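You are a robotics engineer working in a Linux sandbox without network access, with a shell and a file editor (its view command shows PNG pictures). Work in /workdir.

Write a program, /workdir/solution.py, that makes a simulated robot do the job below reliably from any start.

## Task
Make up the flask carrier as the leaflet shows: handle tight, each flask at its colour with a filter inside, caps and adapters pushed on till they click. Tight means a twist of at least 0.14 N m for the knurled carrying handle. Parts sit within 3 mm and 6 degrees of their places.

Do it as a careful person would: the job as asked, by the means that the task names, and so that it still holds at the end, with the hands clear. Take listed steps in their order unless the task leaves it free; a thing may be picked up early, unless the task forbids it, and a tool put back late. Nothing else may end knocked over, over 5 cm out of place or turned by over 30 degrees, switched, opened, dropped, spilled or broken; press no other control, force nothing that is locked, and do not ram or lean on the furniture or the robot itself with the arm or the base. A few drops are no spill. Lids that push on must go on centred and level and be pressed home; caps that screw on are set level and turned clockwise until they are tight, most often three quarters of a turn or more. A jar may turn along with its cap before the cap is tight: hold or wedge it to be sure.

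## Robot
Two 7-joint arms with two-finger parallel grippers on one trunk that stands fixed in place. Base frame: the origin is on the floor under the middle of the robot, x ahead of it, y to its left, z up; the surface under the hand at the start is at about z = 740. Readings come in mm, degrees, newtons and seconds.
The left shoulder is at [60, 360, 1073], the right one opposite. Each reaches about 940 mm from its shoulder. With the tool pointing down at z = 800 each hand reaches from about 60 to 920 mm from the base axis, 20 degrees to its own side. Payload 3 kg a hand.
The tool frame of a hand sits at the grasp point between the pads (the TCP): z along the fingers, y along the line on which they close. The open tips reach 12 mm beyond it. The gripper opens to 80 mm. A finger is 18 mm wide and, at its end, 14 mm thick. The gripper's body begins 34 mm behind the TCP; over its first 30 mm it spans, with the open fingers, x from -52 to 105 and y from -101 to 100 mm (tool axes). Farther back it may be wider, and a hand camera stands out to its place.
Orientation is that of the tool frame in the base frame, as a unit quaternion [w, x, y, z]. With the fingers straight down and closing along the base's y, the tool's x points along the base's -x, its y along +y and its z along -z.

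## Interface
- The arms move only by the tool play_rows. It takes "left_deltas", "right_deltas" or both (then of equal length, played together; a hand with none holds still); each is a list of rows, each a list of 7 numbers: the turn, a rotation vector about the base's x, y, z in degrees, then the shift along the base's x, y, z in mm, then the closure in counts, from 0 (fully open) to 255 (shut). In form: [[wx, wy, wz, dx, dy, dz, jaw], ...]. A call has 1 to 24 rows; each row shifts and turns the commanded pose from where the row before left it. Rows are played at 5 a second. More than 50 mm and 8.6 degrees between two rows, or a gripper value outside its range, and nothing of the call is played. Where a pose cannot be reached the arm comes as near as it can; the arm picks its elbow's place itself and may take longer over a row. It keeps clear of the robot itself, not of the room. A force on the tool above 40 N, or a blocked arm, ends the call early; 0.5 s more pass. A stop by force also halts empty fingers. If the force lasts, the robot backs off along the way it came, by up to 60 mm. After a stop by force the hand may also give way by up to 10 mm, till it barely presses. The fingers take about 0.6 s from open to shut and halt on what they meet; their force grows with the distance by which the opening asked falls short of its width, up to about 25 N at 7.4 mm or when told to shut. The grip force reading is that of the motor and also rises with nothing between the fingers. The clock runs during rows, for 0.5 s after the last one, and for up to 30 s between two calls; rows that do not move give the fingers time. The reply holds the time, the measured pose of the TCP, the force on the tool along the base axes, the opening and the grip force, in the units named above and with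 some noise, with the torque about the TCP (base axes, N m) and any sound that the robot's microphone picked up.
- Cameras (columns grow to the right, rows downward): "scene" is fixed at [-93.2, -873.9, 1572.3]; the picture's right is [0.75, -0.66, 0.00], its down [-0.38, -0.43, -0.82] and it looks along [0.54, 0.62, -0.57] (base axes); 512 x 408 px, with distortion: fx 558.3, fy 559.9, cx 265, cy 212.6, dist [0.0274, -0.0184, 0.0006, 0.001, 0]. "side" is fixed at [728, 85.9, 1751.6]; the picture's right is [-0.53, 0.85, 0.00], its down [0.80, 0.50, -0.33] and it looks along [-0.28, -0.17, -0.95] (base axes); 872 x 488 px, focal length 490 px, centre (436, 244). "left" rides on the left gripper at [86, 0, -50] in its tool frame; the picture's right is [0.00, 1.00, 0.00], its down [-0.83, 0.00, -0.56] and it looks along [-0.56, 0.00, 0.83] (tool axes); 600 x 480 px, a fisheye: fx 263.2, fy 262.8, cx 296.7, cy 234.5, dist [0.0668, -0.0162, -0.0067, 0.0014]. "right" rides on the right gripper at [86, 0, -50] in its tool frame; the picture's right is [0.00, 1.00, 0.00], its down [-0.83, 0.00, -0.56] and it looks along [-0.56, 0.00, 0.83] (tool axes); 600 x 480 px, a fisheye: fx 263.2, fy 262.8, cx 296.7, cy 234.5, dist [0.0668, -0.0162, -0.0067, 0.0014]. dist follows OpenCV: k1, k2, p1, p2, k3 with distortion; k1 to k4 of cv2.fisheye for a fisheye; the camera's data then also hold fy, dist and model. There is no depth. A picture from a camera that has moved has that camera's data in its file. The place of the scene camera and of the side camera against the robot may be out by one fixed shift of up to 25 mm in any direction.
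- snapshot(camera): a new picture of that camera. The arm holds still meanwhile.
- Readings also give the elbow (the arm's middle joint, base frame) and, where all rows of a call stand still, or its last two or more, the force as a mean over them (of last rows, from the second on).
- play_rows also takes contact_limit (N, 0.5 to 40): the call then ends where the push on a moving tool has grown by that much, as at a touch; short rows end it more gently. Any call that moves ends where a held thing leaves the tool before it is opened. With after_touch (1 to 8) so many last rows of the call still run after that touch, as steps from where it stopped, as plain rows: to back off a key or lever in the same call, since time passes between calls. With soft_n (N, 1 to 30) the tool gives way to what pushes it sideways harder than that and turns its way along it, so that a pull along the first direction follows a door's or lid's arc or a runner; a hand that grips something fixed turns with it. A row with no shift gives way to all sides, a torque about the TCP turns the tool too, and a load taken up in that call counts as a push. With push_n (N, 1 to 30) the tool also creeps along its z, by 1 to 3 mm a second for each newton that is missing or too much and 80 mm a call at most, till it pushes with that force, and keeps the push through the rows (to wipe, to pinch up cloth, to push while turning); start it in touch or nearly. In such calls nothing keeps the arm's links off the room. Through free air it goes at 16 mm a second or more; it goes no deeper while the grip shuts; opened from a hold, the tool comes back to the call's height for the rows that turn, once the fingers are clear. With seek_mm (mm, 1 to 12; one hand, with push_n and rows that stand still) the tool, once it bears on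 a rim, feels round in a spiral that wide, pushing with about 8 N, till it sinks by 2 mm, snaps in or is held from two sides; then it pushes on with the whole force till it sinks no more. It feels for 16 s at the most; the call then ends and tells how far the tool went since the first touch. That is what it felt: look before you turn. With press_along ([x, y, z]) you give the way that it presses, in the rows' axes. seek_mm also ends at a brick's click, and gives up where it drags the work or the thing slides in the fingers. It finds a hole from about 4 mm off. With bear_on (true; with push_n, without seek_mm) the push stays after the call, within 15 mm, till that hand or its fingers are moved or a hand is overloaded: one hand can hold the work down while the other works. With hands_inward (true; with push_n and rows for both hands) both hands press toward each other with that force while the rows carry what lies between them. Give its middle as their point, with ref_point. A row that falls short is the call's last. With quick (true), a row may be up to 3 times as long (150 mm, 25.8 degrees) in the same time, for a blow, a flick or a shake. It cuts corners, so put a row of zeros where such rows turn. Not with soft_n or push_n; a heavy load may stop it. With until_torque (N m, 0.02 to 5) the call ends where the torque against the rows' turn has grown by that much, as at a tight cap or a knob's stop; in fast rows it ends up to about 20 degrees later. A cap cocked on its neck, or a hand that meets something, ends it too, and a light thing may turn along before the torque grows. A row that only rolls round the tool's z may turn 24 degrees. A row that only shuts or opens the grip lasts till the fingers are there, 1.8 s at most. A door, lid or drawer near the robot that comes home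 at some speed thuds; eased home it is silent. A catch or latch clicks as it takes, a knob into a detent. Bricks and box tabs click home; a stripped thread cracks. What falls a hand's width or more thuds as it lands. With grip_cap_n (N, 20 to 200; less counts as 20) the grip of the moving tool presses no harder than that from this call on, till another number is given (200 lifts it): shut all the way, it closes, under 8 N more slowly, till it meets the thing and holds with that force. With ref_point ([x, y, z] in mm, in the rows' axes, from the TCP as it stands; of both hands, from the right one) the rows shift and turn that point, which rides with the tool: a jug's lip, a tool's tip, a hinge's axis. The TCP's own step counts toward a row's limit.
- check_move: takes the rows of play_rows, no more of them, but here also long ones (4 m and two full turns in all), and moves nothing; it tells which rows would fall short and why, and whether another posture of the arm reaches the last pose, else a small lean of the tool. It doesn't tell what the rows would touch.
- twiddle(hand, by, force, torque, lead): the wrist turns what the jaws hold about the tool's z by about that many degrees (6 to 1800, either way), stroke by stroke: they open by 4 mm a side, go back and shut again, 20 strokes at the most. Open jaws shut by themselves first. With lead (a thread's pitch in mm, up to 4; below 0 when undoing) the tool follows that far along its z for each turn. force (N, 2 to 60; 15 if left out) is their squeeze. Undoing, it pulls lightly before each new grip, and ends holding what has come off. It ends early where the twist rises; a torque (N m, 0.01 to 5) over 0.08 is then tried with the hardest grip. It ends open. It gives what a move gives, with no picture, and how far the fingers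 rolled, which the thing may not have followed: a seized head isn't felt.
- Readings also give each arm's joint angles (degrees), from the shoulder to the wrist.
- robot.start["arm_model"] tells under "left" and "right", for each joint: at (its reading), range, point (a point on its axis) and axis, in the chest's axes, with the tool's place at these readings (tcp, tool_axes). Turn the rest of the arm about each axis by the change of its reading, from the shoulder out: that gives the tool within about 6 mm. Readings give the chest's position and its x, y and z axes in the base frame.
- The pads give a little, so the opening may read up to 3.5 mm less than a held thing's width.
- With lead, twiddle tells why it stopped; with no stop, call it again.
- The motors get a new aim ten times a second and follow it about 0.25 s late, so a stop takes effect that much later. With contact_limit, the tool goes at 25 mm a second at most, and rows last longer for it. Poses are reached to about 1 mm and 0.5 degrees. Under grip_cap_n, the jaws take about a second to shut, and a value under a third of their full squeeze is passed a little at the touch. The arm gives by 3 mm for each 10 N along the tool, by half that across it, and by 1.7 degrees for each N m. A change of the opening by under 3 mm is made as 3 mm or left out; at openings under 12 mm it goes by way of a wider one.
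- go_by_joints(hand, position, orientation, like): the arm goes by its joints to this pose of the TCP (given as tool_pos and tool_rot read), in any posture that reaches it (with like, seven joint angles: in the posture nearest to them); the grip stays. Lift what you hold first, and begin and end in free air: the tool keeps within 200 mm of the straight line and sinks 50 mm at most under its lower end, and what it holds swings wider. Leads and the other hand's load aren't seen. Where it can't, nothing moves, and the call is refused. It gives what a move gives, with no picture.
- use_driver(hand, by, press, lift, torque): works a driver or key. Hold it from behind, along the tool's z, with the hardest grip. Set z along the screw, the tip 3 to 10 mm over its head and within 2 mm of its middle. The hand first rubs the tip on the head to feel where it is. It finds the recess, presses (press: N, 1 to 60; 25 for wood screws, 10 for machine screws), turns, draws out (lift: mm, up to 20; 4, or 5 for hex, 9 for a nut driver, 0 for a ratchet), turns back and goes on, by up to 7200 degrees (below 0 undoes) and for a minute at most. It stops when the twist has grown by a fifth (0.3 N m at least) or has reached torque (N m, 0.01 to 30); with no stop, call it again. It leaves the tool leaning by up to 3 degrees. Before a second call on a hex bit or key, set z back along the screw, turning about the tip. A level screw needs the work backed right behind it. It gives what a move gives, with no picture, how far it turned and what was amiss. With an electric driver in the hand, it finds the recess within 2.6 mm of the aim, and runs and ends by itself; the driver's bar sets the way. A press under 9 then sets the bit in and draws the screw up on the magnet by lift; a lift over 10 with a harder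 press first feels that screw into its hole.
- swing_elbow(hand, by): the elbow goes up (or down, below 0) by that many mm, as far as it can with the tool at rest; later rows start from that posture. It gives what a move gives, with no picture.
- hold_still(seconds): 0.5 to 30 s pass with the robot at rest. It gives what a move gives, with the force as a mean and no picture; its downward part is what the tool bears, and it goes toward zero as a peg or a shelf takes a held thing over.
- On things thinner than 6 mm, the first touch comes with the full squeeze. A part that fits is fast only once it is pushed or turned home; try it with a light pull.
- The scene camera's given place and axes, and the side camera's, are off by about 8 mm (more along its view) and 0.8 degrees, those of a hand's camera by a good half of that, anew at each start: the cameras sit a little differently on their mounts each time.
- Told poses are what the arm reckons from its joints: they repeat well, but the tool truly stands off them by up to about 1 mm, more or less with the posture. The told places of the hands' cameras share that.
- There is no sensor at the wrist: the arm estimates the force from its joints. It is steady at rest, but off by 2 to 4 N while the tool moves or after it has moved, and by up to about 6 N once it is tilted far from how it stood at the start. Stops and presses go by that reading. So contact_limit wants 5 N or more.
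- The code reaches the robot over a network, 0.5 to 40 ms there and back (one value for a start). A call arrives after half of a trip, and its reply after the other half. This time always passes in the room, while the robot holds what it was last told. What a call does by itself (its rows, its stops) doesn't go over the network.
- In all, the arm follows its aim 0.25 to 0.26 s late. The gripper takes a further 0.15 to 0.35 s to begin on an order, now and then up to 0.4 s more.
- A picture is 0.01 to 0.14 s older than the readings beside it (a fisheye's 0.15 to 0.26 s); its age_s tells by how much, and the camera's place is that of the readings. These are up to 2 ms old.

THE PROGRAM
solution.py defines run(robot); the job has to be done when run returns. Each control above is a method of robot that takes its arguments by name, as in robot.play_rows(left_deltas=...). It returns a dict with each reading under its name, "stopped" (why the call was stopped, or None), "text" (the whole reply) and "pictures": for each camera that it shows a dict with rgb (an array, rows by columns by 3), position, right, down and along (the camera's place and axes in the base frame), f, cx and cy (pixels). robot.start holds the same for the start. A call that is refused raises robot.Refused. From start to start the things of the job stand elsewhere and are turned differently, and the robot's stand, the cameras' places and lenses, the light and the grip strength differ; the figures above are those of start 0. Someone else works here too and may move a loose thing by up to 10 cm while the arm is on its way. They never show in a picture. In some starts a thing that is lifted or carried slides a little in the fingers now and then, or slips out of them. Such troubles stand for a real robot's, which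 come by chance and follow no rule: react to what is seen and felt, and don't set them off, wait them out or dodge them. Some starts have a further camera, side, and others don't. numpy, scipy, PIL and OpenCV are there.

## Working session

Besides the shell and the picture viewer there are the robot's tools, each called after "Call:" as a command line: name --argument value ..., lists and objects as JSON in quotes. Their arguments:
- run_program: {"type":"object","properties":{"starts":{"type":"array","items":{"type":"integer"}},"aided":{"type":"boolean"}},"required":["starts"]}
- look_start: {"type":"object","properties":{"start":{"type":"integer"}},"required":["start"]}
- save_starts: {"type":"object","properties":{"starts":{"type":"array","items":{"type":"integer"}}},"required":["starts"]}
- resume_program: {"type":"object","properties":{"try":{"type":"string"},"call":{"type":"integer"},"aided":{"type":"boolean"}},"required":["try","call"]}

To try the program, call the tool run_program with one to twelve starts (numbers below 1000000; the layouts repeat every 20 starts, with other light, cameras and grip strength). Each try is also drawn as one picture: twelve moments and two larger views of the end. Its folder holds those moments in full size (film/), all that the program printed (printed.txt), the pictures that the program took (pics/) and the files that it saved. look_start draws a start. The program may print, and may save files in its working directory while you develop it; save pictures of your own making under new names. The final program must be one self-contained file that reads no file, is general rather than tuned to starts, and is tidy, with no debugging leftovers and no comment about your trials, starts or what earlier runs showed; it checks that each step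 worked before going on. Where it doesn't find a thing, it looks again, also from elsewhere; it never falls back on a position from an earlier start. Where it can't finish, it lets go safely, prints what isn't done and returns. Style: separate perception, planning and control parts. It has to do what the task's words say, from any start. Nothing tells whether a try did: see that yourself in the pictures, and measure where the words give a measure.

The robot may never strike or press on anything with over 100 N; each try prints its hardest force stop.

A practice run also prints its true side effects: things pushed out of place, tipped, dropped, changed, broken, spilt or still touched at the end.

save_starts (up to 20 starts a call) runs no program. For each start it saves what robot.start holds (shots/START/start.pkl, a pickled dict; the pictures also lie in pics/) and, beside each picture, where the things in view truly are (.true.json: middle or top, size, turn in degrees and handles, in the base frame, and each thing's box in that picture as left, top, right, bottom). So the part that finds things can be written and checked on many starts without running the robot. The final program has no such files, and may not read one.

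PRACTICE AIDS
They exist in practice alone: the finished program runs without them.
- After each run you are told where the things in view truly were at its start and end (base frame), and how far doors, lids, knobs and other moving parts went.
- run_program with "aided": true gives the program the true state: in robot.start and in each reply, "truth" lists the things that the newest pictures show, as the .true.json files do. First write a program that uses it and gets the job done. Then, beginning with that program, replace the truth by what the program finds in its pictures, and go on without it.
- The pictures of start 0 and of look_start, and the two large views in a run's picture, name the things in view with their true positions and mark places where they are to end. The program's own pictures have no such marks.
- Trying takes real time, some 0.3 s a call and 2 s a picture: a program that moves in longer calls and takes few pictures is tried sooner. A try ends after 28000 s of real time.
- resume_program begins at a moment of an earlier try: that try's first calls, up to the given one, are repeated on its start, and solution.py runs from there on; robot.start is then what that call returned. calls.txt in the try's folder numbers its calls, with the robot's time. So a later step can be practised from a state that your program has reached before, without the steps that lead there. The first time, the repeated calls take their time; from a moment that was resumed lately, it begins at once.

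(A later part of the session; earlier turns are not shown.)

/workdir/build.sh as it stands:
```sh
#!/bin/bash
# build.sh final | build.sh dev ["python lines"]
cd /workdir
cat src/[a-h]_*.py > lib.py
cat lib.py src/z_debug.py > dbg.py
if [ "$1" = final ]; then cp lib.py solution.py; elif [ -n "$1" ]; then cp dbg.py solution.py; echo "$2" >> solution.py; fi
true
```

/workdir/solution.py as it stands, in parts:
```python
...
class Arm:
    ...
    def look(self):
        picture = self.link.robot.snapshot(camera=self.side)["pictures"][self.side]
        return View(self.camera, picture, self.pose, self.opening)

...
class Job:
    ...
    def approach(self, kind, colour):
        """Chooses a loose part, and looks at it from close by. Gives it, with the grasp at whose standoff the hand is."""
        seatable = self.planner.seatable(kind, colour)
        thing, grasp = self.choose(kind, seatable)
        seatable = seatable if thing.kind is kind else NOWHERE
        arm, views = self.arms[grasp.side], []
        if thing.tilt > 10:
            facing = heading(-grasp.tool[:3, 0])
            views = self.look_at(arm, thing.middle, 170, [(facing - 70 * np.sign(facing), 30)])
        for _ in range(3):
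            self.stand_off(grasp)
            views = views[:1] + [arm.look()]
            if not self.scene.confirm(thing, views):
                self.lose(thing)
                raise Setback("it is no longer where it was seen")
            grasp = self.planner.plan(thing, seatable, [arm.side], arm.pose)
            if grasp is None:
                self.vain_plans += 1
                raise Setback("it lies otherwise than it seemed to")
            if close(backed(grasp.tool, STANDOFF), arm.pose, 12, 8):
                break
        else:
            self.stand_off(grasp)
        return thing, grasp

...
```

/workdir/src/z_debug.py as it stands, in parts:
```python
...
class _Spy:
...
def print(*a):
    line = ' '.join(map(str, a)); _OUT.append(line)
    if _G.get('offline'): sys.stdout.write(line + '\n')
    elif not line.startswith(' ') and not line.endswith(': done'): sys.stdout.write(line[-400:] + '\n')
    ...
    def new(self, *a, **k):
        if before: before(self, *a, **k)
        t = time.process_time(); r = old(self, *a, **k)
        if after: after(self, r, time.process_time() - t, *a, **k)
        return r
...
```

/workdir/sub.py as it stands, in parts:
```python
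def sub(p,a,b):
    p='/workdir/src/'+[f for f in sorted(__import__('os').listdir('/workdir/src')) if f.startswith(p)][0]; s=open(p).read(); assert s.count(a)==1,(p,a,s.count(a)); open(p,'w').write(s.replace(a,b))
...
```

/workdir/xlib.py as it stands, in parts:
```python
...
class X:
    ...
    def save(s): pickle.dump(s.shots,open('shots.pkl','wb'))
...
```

```bash
cd /workdir; cat src/c_perception.py
```

```text
# ======================================================================================
# Perception
# ======================================================================================

DIRECTIONS = 8  # edge directions that the coarse search tells apart
BENCH_TINT = np.array([0.905, 1.125, 0.97])  # its red, green and blue under white light
PAINTS = {  # hue, how far it may stray, and the saturation from doubtful to sure
    "red": (2, 12, 0.40, 0.55), "blue": (216, 16, 0.42, 0.56), "yellow": (49, 14, 0.35, 0.55),
    "green": (138, 25, 0.33, 0.46), "brown": (12, 14, 0.18, 0.32), "mat": (208, 14, 0.12, 0.24),
    "pale red": (3, 18, 0.08, 0.22), "pale blue": (217, 16, 0.08, 0.20), "pale yellow": (51, 16, 0.08, 0.20),
    "pale green": (130, 32, 0.05, 0.15)}


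class Camera:
    """A hand's fisheye. Mount is how it truly sits, against the place that the robot tells; gains undo its colour cast."""

    def __init__(self, picture):
        self.focal = np.array([picture["f"], picture["fy"]])
        self.centre = np.array([picture["cx"], picture["cy"]])
        self.distortion = np.array(picture["dist"], float)
        self.size = picture["rgb"].shape[1::-1]
        self.mount, self.gains = np.eye(4), np.ones(3, np.float32)
        width, height = self.size
        pixels = np.stack(np.meshgrid(np.arange(1.5, width, 4), np.arange(1.5, height, 4)), -1)
        flat = cv2.fisheye.undistortPoints(((pixels - self.centre) / self.focal).reshape(-1, 1, 2),
                                           np.eye(3), self.distortion).reshape(-1, 2)
        self.rays = unit(np.column_stack([flat, np.ones(len(flat))]))
        self.in_lens = np.linalg.norm(pixels - self.centre, axis=-1) < 0.485 * width

    def project(self, points):
        """Pixels of points given in the camera's own frame."""
        off_axis = np.hypot(points[..., 0], points[..., 1]) + 1e-9
        theta = np.minimum(np.arctan2(off_axis, points[..., 2]), 1.4)
        k, square = self.distortion, theta * theta
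        scale = theta * (1 + square * (k[0] + square * (k[1] + square * (k[2] + square * k[3])))) / off_axis
        return points[..., :2] * scale[..., None] * self.focal + self.centre


class View:
    """One picture of a hand's camera, with the measures of edge and colour that are drawn from it."""

    def __init__(self, camera, picture, tool, opening):
        self.camera, self.tool, self.opening = camera, tool, opening
        axes = np.column_stack([picture["right"], picture["down"], picture["along"]])
        self.told = pose(picture["position"], Rotation.from_matrix(axes).as_matrix())
        self.rgb = cv2.GaussianBlur(picture["rgb"].astype(np.float32), (0, 0), 0.8)
        self.tensor = self._edge_tensor()
        self.mask_hand()
        self._maps = {}

    def _edge_tensor(self):
        """Per pixel: xx, xy and yy of the colour gradient, and the least square that counts as an edge."""
        light = self.rgb.mean(axis=2, keepdims=True)
        channels = 2 * self.rgb - light
        gx, gy = (cv2.Scharr(channels, cv2.CV_32F, *order, scale=1 / 32) for order in ((1, 0), (0, 1)))
        floor = (0.5 + 0.016 * cv2.blur(light, (5, 5))) ** 2
        return np.dstack([(gx * gx).mean(axis=2), (gx * gy).mean(axis=2), (gy * gy).mean(axis=2), floor])

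    def mask_hand(self):
        """Marks the pixels that show the room rather than the hand itself."""
        in_tool = inverse(self.tool) @ self.pose
        ends = apply(in_tool, 250 * self.camera.rays)
        boxes = HAND_BODY[:2] + fingers(self.opening)
        covered = np.any([box.hides(in_tool[:3, 3], ends, -1.0) for box in boxes], axis=0)
        free = self.camera.in_lens & ~covered.reshape(self.camera.in_lens.shape)
        free[[0, -1]] = free[:, [0, -1]] = False
        self.free = cv2.resize(free.astype(np.uint8), self.camera.size, interpolation=cv2.INTER_NEAREST) > 0

    @property
    def pose(self):
        return self.told @ self.camera.mount

    @property
    def eye(self):
        return self.pose[:3, 3]

    def project(self, points):
        return self.camera.project(apply(inverse(self.pose), points))

    def index(self, pixels):
        """Where pixels lie in a flattened picture; those outside it go to its border."""
        width, height = self.camera.size
        whole = np.clip(pixels + 0.5, 0, (width - 1, height - 1)).astype(np.int32)
        return whole[..., 1] * width + whole[..., 0]

    def pixels_per_mm(self, points):
        return self.camera.focal[0] / np.linalg.norm(points.mean(axis=0) - self.eye)

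    def hidden(self, points, others):
        """Whether points lie behind one of the other things."""
        hidden = np.zeros(len(points), bool)
        if len(points):
            sight, eye = points - self.eye, self.eye
            for other in others:
                toward = other.middle - eye
                nearest = np.clip(sight @ toward / np.sum(sight * sight, axis=1), 0, 1)[:, None] * sight
                if np.linalg.norm(nearest - toward, axis=1).min() < other.shape.reach:
                    back = inverse(other.pose)
                    hidden |= other.shape.hides(apply(back, eye), apply(back, points), 0.5)
        return hidden

    def shows(self, points, others=()):
        """Whether points are in the picture and not behind the hand or one of the other things."""
        return self.free.ravel()[self.index(self.project(points))] & ~self.hidden(points, others)

    def normals(self, points, directions):
        along = unit(self.project(points + 0.5 * directions) - self.project(points - 0.5 * directions))
        return np.column_stack([-along[:, 1], along[:, 0]])

    def edge_maps(self):
        """For each direction of the normal, how clearly an edge lies at or next to each pixel."""
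        if "edges" not in self._maps:
            angles = np.arange(DIRECTIONS) * np.pi / DIRECTIONS
            layers = [edge_strength(self.tensor, np.float32(np.cos(a)), np.float32(np.sin(a)))[1] for a in angles]
            self._maps["edges"] = np.array([cv2.GaussianBlur(layer, (0, 0), 1.0).ravel() for layer in layers], np.float16)
        return self._maps["edges"]

    def paint_map(self, paint):
        """How well (0 to 1) each pixel matches a paint."""
        if paint not in self._maps:
            rgb = self.rgb * self.camera.gains
            hue, saturation, value = cv2.split(cv2.cvtColor(rgb, cv2.COLOR_RGB2HSV))
            if paint == "black":
                match = ramp(value / np.median(value[self.free]), 0.67, 0.45)
            elif paint == "white":
                match = ramp(saturation, 0.28, 0.17)
            elif paint == "warm":  # steel and paper, against the cool colours of the bench and the block
                match = ramp(3 * rgb[..., 0] / (rgb.sum(axis=2) + 1), 0.93, 0.985)
            else:
                middle, stray, doubtful, sure = PAINTS[paint]
                match = ramp(np.abs(wrap(hue - middle)) / stray, 1.25, 0.75) * ramp(saturation, doubtful, sure)
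            self._maps[paint] = match.ravel().astype(np.float16)
        return self._maps[paint]

    def edge_layers(self, points, directions):
        normals = self.normals(points, directions)
        return np.round(heading(normals) * DIRECTIONS / 180).astype(int) % DIRECTIONS

    def edge_peaks(self, pixels, normals, reach):
        """The edges that cross each normal within reach: their offsets in pixels and their strengths."""
        steps = np.arange(-reach - 1, reach + 2)
        spots = (pixels[:, None] + steps[:, None] * normals[:, None]).astype(np.float32)
        tensor = cv2.remap(self.tensor, spots, None, cv2.INTER_LINEAR, borderMode=cv2.BORDER_REPLICATE)
        across, strength = edge_strength(tensor, normals[:, :1], normals[:, 1:])
        size = np.sqrt(across)
        before, here, after = size[:, :-2], size[:, 1:-1], size[:, 2:]
        peak = (here > before) & (here >= after)
        offsets = steps[1:-1] + peak * (after - before) / (2 * np.maximum(2 * here - before - after, 1e-6))
        return offsets, peak * strength[:, 1:-1] * np.sqrt(here / (size.max(axis=1, keepdims=True) + 1e-6))


def ramp(value, zero, one):
    return np.clip((value - zero) / (one - zero), 0, 1)


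def edge_strength(tensor, nx, ny):
    """The squared gradient along a normal, and how clearly (0 to 1) that is an edge of this direction."""
    xx, xy, yy, floor = np.moveaxis(tensor, -1, 0)
    across = np.maximum(xx * nx * nx + 2 * xy * nx * ny + yy * ny * ny, 0)
    return across, across / (across + 4 * (xx + yy - across) + floor)


def edge_equations(view, points, directions, blur):
    """Matches model edges to the picture's edges within about blur pixels.

    Gives a function that tells how far each point crosses its edge for a small shift and turn in a given
    frame, how far it has to go, and the weight of that match.
    """
    pixels, normals = view.project(points), view.normals(points, directions)
    offsets, strengths = view.edge_peaks(pixels, normals, int(np.ceil(2.5 * blur)) + 1)
    votes = strengths ** 2 * np.exp(-0.5 * (offsets / blur) ** 2)
    total = votes.sum(axis=1)
    error = (votes * offsets).sum(axis=1) / (total + 1e-9)
    per_mm = np.sum((view.project(points[:, None] + 0.05 * np.eye(3)) - pixels[:, None]) * normals[:, None], 2) / 0.05

    def slopes(frame):
        per_degree = np.radians(np.cross(points - frame[:3, 3], per_mm))
        return np.hstack([per_mm @ frame[:3, :3], per_degree @ frame[:3, :3]])

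    return slopes, error, total / (total + 0.1) / (1 + blur ** 2)


def visible_contour(view, shape, T, others=()):
    points, directions = shape.contour(apply(inverse(T), view.eye))
    points, directions = apply(T, points), directions @ T[:3, :3].T
    shown = view.shows(points, others)
    return points[shown], directions[shown]


def visible_marks(view, shape, T, others=()):
    """The shape's marks of colour, with only the points that the camera sees."""
    eye = apply(inverse(T), view.eye)
    marks = [(paint, apply(T, points[~shape.hides(eye, points, 0.05)])) for paint, points in shape.marks]
    return [(paint, points[view.shows(points, others)]) for paint, points in marks]


def likeness(edge, colour):
    return edge * (0.25 + 0.75 * colour)


def quality(shape, T, views, others=()):
    """How well (0 to 1) the pictures show the shape at this pose."""
    edges, colours = [np.zeros(0)], []
    for view in views:
        points, directions = visible_contour(view, shape, T, others)
        if len(points) < 8:
            continue
        within = max(1.2, 0.8 * view.pixels_per_mm(points))
        offsets, strengths = view.edge_peaks(view.project(points), view.normals(points, directions), int(2 * within) + 1)
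        edges.append((strengths * np.exp(-0.5 * (offsets / within) ** 2)).max(axis=1))
        for paint, spots in visible_marks(view, shape, T, others):
            colours.extend(view.paint_map(paint)[view.index(view.project(spots))])
    edges = np.concatenate(edges)
    enough = 0.35 * min(len(views), 3) * len(shape.contour(apply(inverse(T), views[0].eye))[0])
    return likeness(edges.sum() / max(len(edges), enough), np.mean(colours, dtype=float) if colours else 1.0)


class Probes:
    """Points on a shape at which the pictures are sampled to rate, roughly but fast, many poses near one pose."""

    def __init__(self, shape, T, views, count, others=()):
        self.sets, self.count, self.painted = [], count, bool(shape.marks)
        for view in views:
            points, directions = shape.contour(apply(inverse(T), view.eye), streaks=True)
            points, directions = apply(T, points), directions @ T[:3, :3].T
            chosen = self._pick(view, points, count, others)
            self.sets.append((0, view, points[chosen], view.edge_layers(points[chosen], directions[chosen])))
            for paint, spots in shape.marks:
                spots = apply(T, spots[~shape.hides(apply(inverse(T), view.eye), spots, 0.05)])
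                self.sets.append((1, view, spots[self._pick(view, spots, count // 3 // len(shape.marks) + 1, others)], paint))

    @staticmethod
    def _pick(view, points, count, others):
        chosen = np.unique(np.linspace(0, len(points) - 1, min(count, len(points))).astype(int))
        return chosen[~view.hidden(points[chosen], others)]

    def rate(self, move):
        """Ratings of a batch of poses; move takes points at the first pose to where they lie at each of them."""
        sums, counts = [0.0, 0.0], [0.3 * self.count, 0.1]
        for row, view, points, what in self.sets:
            index = view.index(view.project(move(points)))
            values = view.paint_map(what)[index] if row else view.edge_maps()[what, index]
            free = view.free.ravel()[index]
            sums[row] += (values * free).sum(axis=1, dtype=np.float32)
            counts[row] += free.sum(axis=1)
        return likeness(sums[0] / counts[0], sums[1] / counts[1] if self.painted else 1.0)


def explore(shape, guess, views, slack, frame, others):
    """The best-rated step away from a guess, by drawing ever tighter batches of random steps."""
    random = np.random.default_rng(0)
    probes, origin, axes = Probes(shape, guess, views, 90, others), frame[:3, 3], frame[:3, :3]
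    middle, scatter = np.zeros(6), np.diag(np.square(slack))
    for _ in range(6):
        steps = random.multivariate_normal(middle, scatter, 250)
        turns = Rotation.from_rotvec(steps[:, 3:] @ axes.T, degrees=True).as_matrix().transpose(0, 2, 1)
        ratings = probes.rate(lambda points: (points - origin) @ turns + (origin + steps[:, :3] @ axes.T)[:, None])
        best = steps[np.argsort(0.002 * np.sum(np.square(steps / slack), axis=1) - ratings)[:15]]
        middle, scatter = best.mean(axis=0), 0.8 * np.cov(best.T) + 0.2 * scatter
    return middle


def fit(shape, guess, views, slack, frame=None, others=(), rough=False):
    """The pose near a guess at which the shape's edges lie best on those of the pictures.

    Slack is how far the guess may be off in shift and turn, along the axes of the frame and about its origin.
    A rough guess is first improved by a random search.
    """
    frame = pose(apply(guess, shape.middle)) if frame is None else frame
    prior = np.diag(1 / np.square(slack))
    step = explore(shape, guess, views, slack, frame, others) if rough else np.zeros(6)
    for within in np.geomspace(1.5 if rough else 2.2, 0.5, 7):
        T = frame @ twist(step) @ inverse(frame) @ guess
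        matrix, vector = prior.copy(), -prior @ step
        for view in views:
            points, directions = visible_contour(view, shape, T, others)
            if len(points) < 8:
                continue
            slopes, error, weight = edge_equations(view, points, directions, max(0.8, within * view.pixels_per_mm(points)))
            slopes = slopes(shifted(frame, frame[:3, :3] @ step[:3]))
            weight *= min(0.3, 30 / len(points))  # errors along an edge are not independent
            matrix += slopes.T @ (weight[:, None] * slopes)
            vector += slopes.T @ (weight * error)
        step += 1.3 * np.linalg.solve(matrix, vector)
    return frame @ twist(step) @ inverse(frame) @ guess


def nearest_views(views, point, count):
    """So many views, of those that have a point in the picture the nearest first."""
    return sorted(views, key=lambda view: (not view.shows(point[None])[0], np.linalg.norm(view.eye - point)))[:count]


def candidates(shape, turns, places, views, sights):
    """Yields poses of a shape that is turned in one of the given ways and rests on one of the places, the likeliest first.

    Each stretch of the places is rated in so many sights, the nearest of the views.
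    """
    tile_of = np.unique((places[:, :2] - places[:, :2].min(axis=0)) // 130, axis=0, return_inverse=True)[1]
    found = []
    for tile, R in itertools.product(np.unique(tile_of), turns):
        here = places[tile_of == tile] - Z * ((shape.skin - shape.middle) @ R[2]).min()
        centre = here.mean(axis=0)
        for count, keep in ((14, max(100, len(here) // 12)), (60, 40)):
            probes = Probes(shape, pose(centre - R @ shape.middle, R), nearest_views(views, centre, sights), count)
            ratings = probes.rate(lambda points: points + (here - centre)[:, None])
            best = np.argsort(-ratings)[:keep]
            here, ratings = here[best], ratings[best]
        found += [(rating, place, R) for rating, place in zip(ratings, here)]
    kept = np.empty((0, 2, 3))
    for _, place, R in sorted(found, key=lambda entry: -entry[0])[:1500]:
        T = pose(place - R @ shape.middle, R)
        ends = apply(T, shape.skin[[0, -1]])
        if (np.linalg.norm(kept - ends, axis=2).max(axis=1) > 14).all():
            kept = np.vstack([kept, [ends]])
            yield T


def balance_colours(view):
    """Finds a camera's colour cast from a view of the bench."""
    points = grid((380, -400, TABLE_Z), (780, 400, TABLE_Z), 12.0)
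    colours = view.rgb.reshape(-1, 3)[view.index(view.project(points[view.shows(points)]))] + 1
    tint = np.median(colours / colours.mean(axis=1, keepdims=True), axis=0)
    view.camera.gains = np.clip(BENCH_TINT / tint, 0.85, 1.15).astype(np.float32)


def find_pads(camera, views):
    """A first guess of how a camera sits on its hand: the shift that brings the pads onto their edges."""
    shifts = grid([-16] * 3, [16] * 3, 1.5)
    score = -0.5 * np.sum(shifts ** 2, axis=1) / 80 ** 2
    for view in views:
        pads, along = pad_edges(view.opening)
        pads, along = apply(view.tool, pads[::2]), along[::2] @ view.tool[:3, :3].T
        pixels = camera.project(apply(inverse(view.told), pads) - shifts[:, None])
        score += view.edge_maps()[view.edge_layers(pads, along), view.index(pixels)].mean(axis=1) / len(views)
    camera.mount = pose(shifts[np.argmax(score)])
    for view in views:
        view.mask_hand()


def calibrate(camera, views, carrier):
    """Finds how a camera sits on its hand, from its own pads and from the carrier in several views.

    Gives the carrier's pose, which is found along with it.
    """
    prior = np.diag(1 / np.square([5.0] * 3 + [0.5] * 3 + [20.0] * 3))
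    frame, flat = pose(carrier[:3, 3]), np.eye(6)[:, [0, 1, 5]]
    total, T = np.concatenate([camera.mount[:3, 3], rotation_vector(camera.mount[:3, :3]), [0, 0, 0]]), carrier
    for blur in np.geomspace(4, 0.8, 16):
        matrix, vector = prior.copy(), -prior @ total
        for view in views:
            pads, along = pad_edges(view.opening)
            sights = [(*visible_contour(view, CARRIER, T), flat, blur),
                      (apply(view.tool, pads), along @ view.tool[:3, :3].T, 0 * flat, min(blur, 2.0))]
            for points, directions, moved, within in sights:
                if len(points) < 8:
                    continue
                slopes, error, weight = edge_equations(view, points, directions, within)
                slopes = np.hstack([-slopes(view.pose), slopes(frame) @ moved])
                matrix += slopes.T @ (weight[:, None] * slopes)
                vector += slopes.T @ (weight * error)
        total += np.linalg.solve(matrix, vector)
        camera.mount = twist(total[:6])
        T = frame @ twist(flat @ total[6:]) @ inverse(frame) @ carrier
    return T
```

```bash
cd /workdir; ls runs/038_start416 | head; ls runs/038_start416/pics | awk -F_ '$1>=0' | sed -n 1,5p; grep -nE "^ *(43[5-9]|44[0-9])\b" runs/038_start416/calls.txt | cut -c1-160; ls runs/038_start416/pics | wc -l; sed -n 1,60p src/z_debug.py
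```

```text
calls.txt
debug.txt
film
film.png
log.pkl
pics
printed.txt
solution.py
000_left.json
000_left.png
000_right.json
000_right.png
000_scene.json
435:435 698.0 s snapshot
436:436 699.6 s check_move
437:437 703.5 s play_rows
438:438 703.7 s check_move
439:439 707.4 s play_rows
440:440 707.5 s snapshot
441:441 707.7 s check_move
442:442 708.8 s play_rows
443:443 708.9 s snapshot
444:444 710.2 s play_rows
445:445 711.5 s play_rows
446:446 712.5 s play_rows
447:447 713.4 s play_rows
448:448 714.4 s play_rows
449:449 716.2 s play_rows
272


# ---------------- development only ----------------
import pickle, io, time, sys, traceback, copy
RESUME = None      # (run folder, index of saved state)
EXTRA = False
OFFSET = None
UNWIND = False
ONLY = None        # stop after so many steps
_G = {}
def _names():
    out = {}
    def add(name, v):
        if isinstance(v, (Kind, Shape, Grip)): out.setdefault(id(v), (name, v))
        if isinstance(v, Kind):
            for i, g in enumerate(v.grips + list(v.presses)): add(f"{name}.g{i}", g)
    for k, v in list(globals().items()):
        if k.isupper():
                for kk, vv in v.items(): add(f"{k}.{kk}", vv)
            else: add(k, v)
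    return out
def _dumps(obj):
    names = _names(); f = io.BytesIO()
    class P(pickle.Pickler):
        def persistent_id(s, o):
            if id(o) in names: return names[id(o)][0]
            if isinstance(o, type) and globals().get(o.__name__) is o: return 'class:' + o.__name__
    P(f).dump(obj); return f.getvalue()
def _loads(b):
    names = dict(_names().values())
    class U(pickle.Unpickler):
        def persistent_load(s, n): return globals()[n[6:]] if n.startswith('class:') else names.get(n)
    return U(io.BytesIO(b)).load()
def _state(job):
    return _dumps(dict(scene=vars(job.scene), job={k: v for k, v in vars(job).items() if k not in ('link', 'arms', 'scene', 'planner')},
                       arms={s: dict(mount=a.camera.mount, gains=a.camera.gains, jaw=a.jaw, part=a.part, grip=a.grip, held=a.held) for s, a in job.arms.items()}))
def _restore(job, b):
    st = _loads(b); vars(job.scene).update(st['scene']); vars(job).update(st['job'])
    if 'done' not in st['job']: job.done = set(job.scene.seated); job.fastened = set(job.done)
    for s, d in st['arms'].items():
        job.arms[s].camera.mount = d.pop('mount'); job.arms[s].camera.gains = d.pop('gains', job.arms[s].camera.gains); vars(job.arms[s]).update(d)
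def _strip(r):
    r = dict(r); r['pictures'] = {c: {k: v for k, v in p.items() if k != 'rgb'} for c, p in r.get('pictures', {}).items()}; r.pop('text', None); return r
class _Spy:
    def __init__(s, robot, start):
        s.r, s.start, s.Refused, s.log, s.states, s.truth, s.t, s.base = robot, start, robot.Refused, [], [], start.get('truth', []), start.get('time', 0), 0
    def __getattr__(s, name):
        def f(**k):
            try: r = getattr(s.r, name)(**k)
            except s.Refused as e:
                s.log.append((name, k, str(e))); raise
            s.log.append((name, k, _strip(r))); s.t = r.get('time', s.t)
            if name == 'snapshot': s.truth = r.get('truth', []); _watch(s)
            if name == 'check_move' and 'in reach' not in r['text']: _say('[check]', r['text'][:260])
            if name == 'swing_elbow': _say('[swing]', k['hand'], [x[2].get(k['hand'] + '_elbow') for x in s.log if isinstance(x[2], dict) and 'left_elbow' in x[2]][-2:], r.get(k['hand'] + '_tool_pos'))
            if name == 'go_by_joints': _say('[go_by_joints]', r.get(k['hand'] + '_joint angles'), r.get(k['hand'] + '_tool_pos'))
            if r.get('stopped') or r.get('heard'): _say(f"[{name}] stopped={str(r.get('stopped'))[:150]} heard={r.get('heard')}")
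            return r
        return f
```

```bash
cd /workdir; grep -n snapshot runs/038_start416/calls.txt | awk '{print NR, $0}' | grep -E ":(440|443) "; ls runs/038_start416/pics/*.png | sed -n 1,12p
```

```text
62 440:440 707.5 s snapshot
63 443:443 708.9 s snapshot
runs/038_start416/pics/000_left.png
runs/038_start416/pics/000_right.png
runs/038_start416/pics/000_scene.png
runs/038_start416/pics/000_side.png
runs/038_start416/pics/006_right.png
runs/038_start416/pics/010_right.png
runs/038_start416/pics/014_right.png
runs/038_start416/pics/017_right.png
runs/038_start416/pics/021_right.png
runs/038_start416/pics/024_right.png
runs/038_start416/pics/028_right.png
runs/038_start416/pics/031_right.png
```

```bash
cd /workdir; ls runs/038_start416/pics/4[34]*.png; python3 -c "
from PIL import Image
import glob
fs=sorted(glob.glob('runs/038_start416/pics/44[0-9]*.png'))[:2]
ims=[Image.open(f) for f in fs]
W=sum(i.width for i in ims); o=Image.new('RGB',(W,ims[0].height)); x=0
for i in ims: o.paste(i,(x,0)); x+=i.width
o.save('o.png'); print(fs)"
```

```text
runs/038_start416/pics/433_left.png
runs/038_start416/pics/439_right.png
runs/038_start416/pics/442_right.png
['runs/038_start416/pics/442_right.png']
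```

View /workdir/o.png

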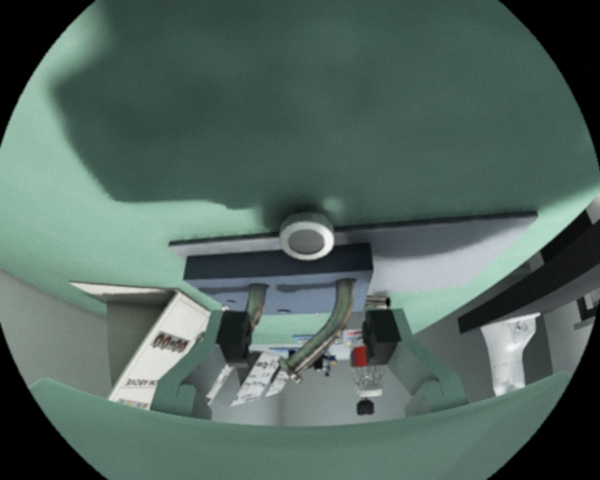

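```bash
cd /workdir; python3 -c "
from PIL import Image
import glob
fs=[f for f in sorted(glob.glob('runs/038_start416/pics/*.png')) if '/000_' not in f][61:63]
ims=[Image.open(f) for f in fs]
W=sum(i.width for i in ims); o=Image.new('RGB',(W,ims[0].height)); x=0
for i in ims: o.paste(i,(x,0)); x+=i.width
o.save('o.png'); print(fs)"
```

```text
['runs/038_start416/pics/474_right.png', 'runs/038_start416/pics/479_left.png']
```

View /workdir/o.png

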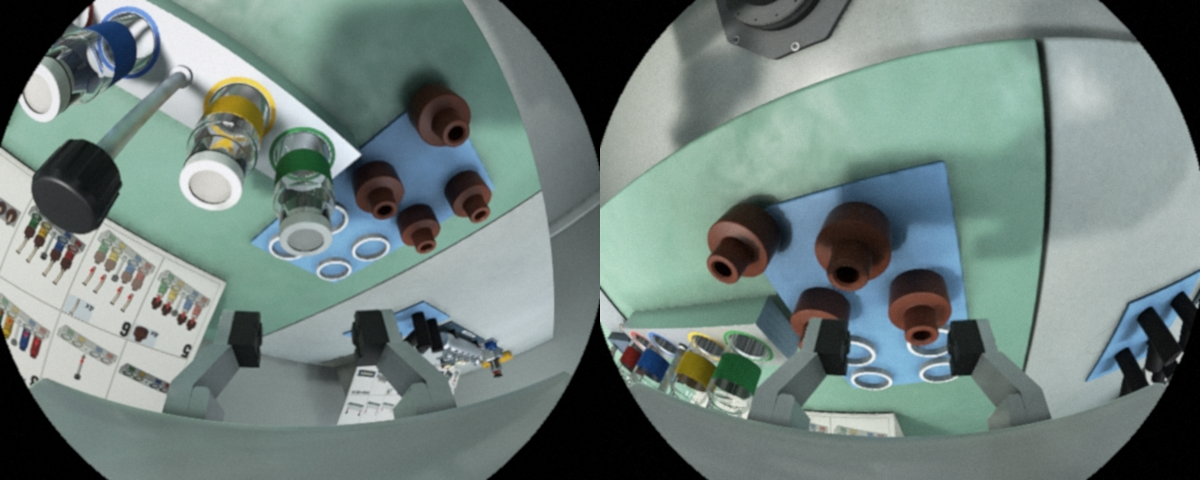

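```bash
cd /workdir; python3 -c "
from PIL import Image
import glob
fs=[f for f in sorted(glob.glob('runs/038_start416/pics/*.png')) if '/000_' not in f][62:65]
ims=[Image.open(f) for f in fs]
W=sum(i.width for i in ims); o=Image.new('RGB',(W,ims[0].height)); x=0
for i in ims: o.paste(i,(x,0)); x+=i.width
o.save('o.png'); print(fs)"; grep -c snapshot runs/038_start416/calls.txt
```

```text
['runs/038_start416/pics/479_left.png', 'runs/038_start416/pics/482_left.png', 'runs/038_start416/pics/494_left.png']
132
```

View /workdir/o.png

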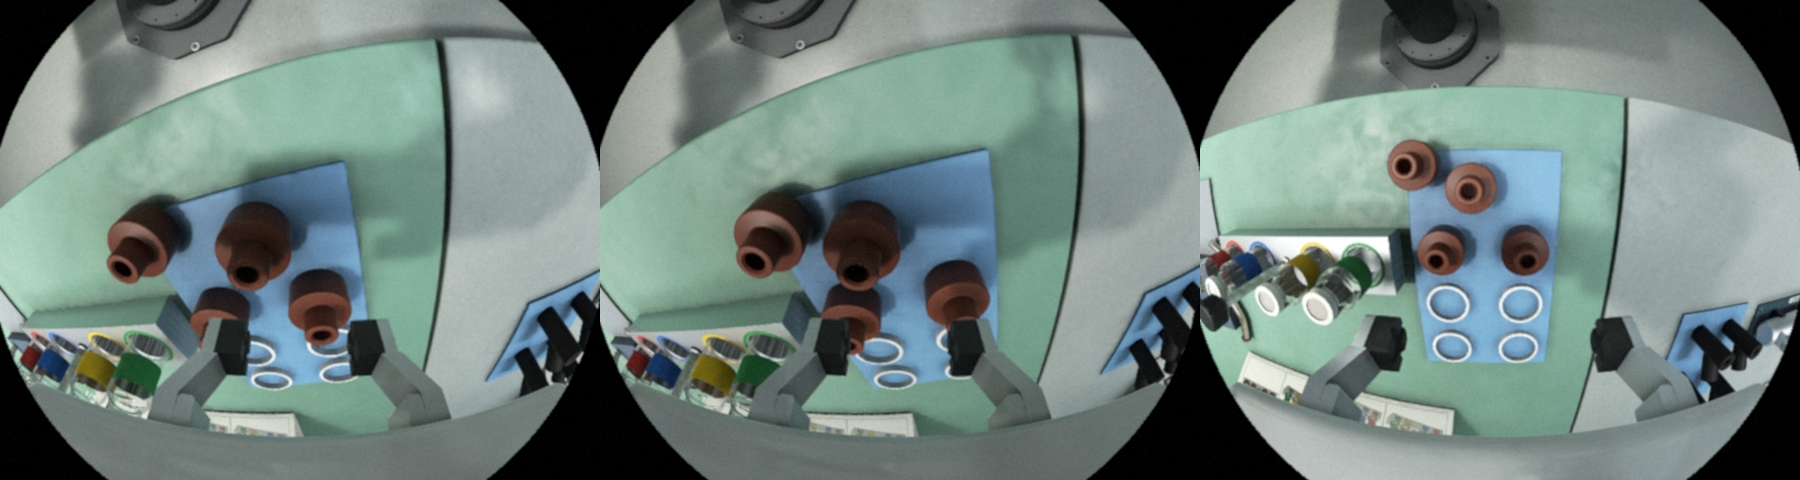

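```bash
cd /workdir; cat sub.py; cat > e2.py <<'EOF'
from sub import *
sub('g_', '''            views = views[:1] + [arm.look()]
''', '''            views = (views[:1] if thing.tilt > 10 else []) + [arm.look()]
''')
EOF
python3 e2.py; ./build.sh final; python3 unused.py; python3 -m pyflakes solution.py 2>&1 | head; wc solution.py; awk 'length>130' solution.py | wc -l; cat src/a_geometry.py | sed -n 1,40p
```

```text
def sub(p,a,b):
    p='/workdir/src/'+[f for f in sorted(__import__('os').listdir('/workdir/src')) if f.startswith(p)][0]; s=open(p).read(); assert s.count(a)==1,(p,a,s.count(a)); open(p,'w').write(s.replace(a,b))
def between(p,a,b,new):
    p='/workdir/src/'+[f for f in sorted(__import__('os').listdir('/workdir/src')) if f.startswith(p)][0]; s=open(p).read(); i=s.index(a); j=s.index(b,i+1) if b else len(s); open(p,'w').write(s[:i]+new+s[j:])
unused ['run', '__init__', '__init__', '__init__', '__init__', '__init__', '__init__', '__init__', '__init__', '__init__', '__init__', '__init__', '__init__', '__init__']
attrs stored only []
outline {'spacing', 'eye', 'streaks'}
[]
[(1390, '            cramped = kind.presses and not thing.in_hole and not self.lies_open(thing, 0 * Z)'), (1566, '                if self.lies_open(thing, tried[-1]):'), (1581, '    def lies_open(self, thing, shift):'), (2372, '                print(f"{step_name(kind, colour)}: {setback}")'), (2388, '                    print(f"{step_name(*step)}: {flaw}")'), (2412, '                print(f"While taking the {arm.side} hand clear: {setback}")'), (2420, '        print(f"Stopping: {trouble}")'), (2423, '    print("Not done: " + ", ".join(left) if left else "The carrier is made up.")')]
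python3.13: No module named pyflakes
  2423  15366 125431 solution.py
0
"""Makes up the flask carrier: handle, flasks, filters, caps and adapters, in the leaflet's order.

Lengths are in mm, angles in degrees, forces in N. A pose is a 4 x 4 matrix in the base frame.
The file has five parts: geometry and models, perception, planning, control, and the job itself.
"""
import contextlib
import heapq
import itertools
from dataclasses import dataclass

import cv2
import numpy as np
from scipy.optimize import linprog
from scipy.spatial import cKDTree
from scipy.spatial.transform import Rotation, Slerp

# ======================================================================================
# Geometry
# ======================================================================================

X, Y, Z = np.eye(3)
DOWN = np.diag([-1.0, 1.0, -1.0])  # the tool pointing down, with its camera toward the robot


def unit(v):
    return v / (np.linalg.norm(v, axis=-1, keepdims=True) + 1e-12)


def turn(axis, degrees):
    return cv2.Rodrigues(np.asarray(axis, float) * np.radians(degrees))[0]


def rotation_vector(R):
    return Rotation.from_matrix(R).as_rotvec(degrees=True)


def angle_between(a, b):
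    return np.degrees(np.arctan2(np.linalg.norm(np.cross(a, b), axis=-1), np.sum(a * b, axis=-1)))
```

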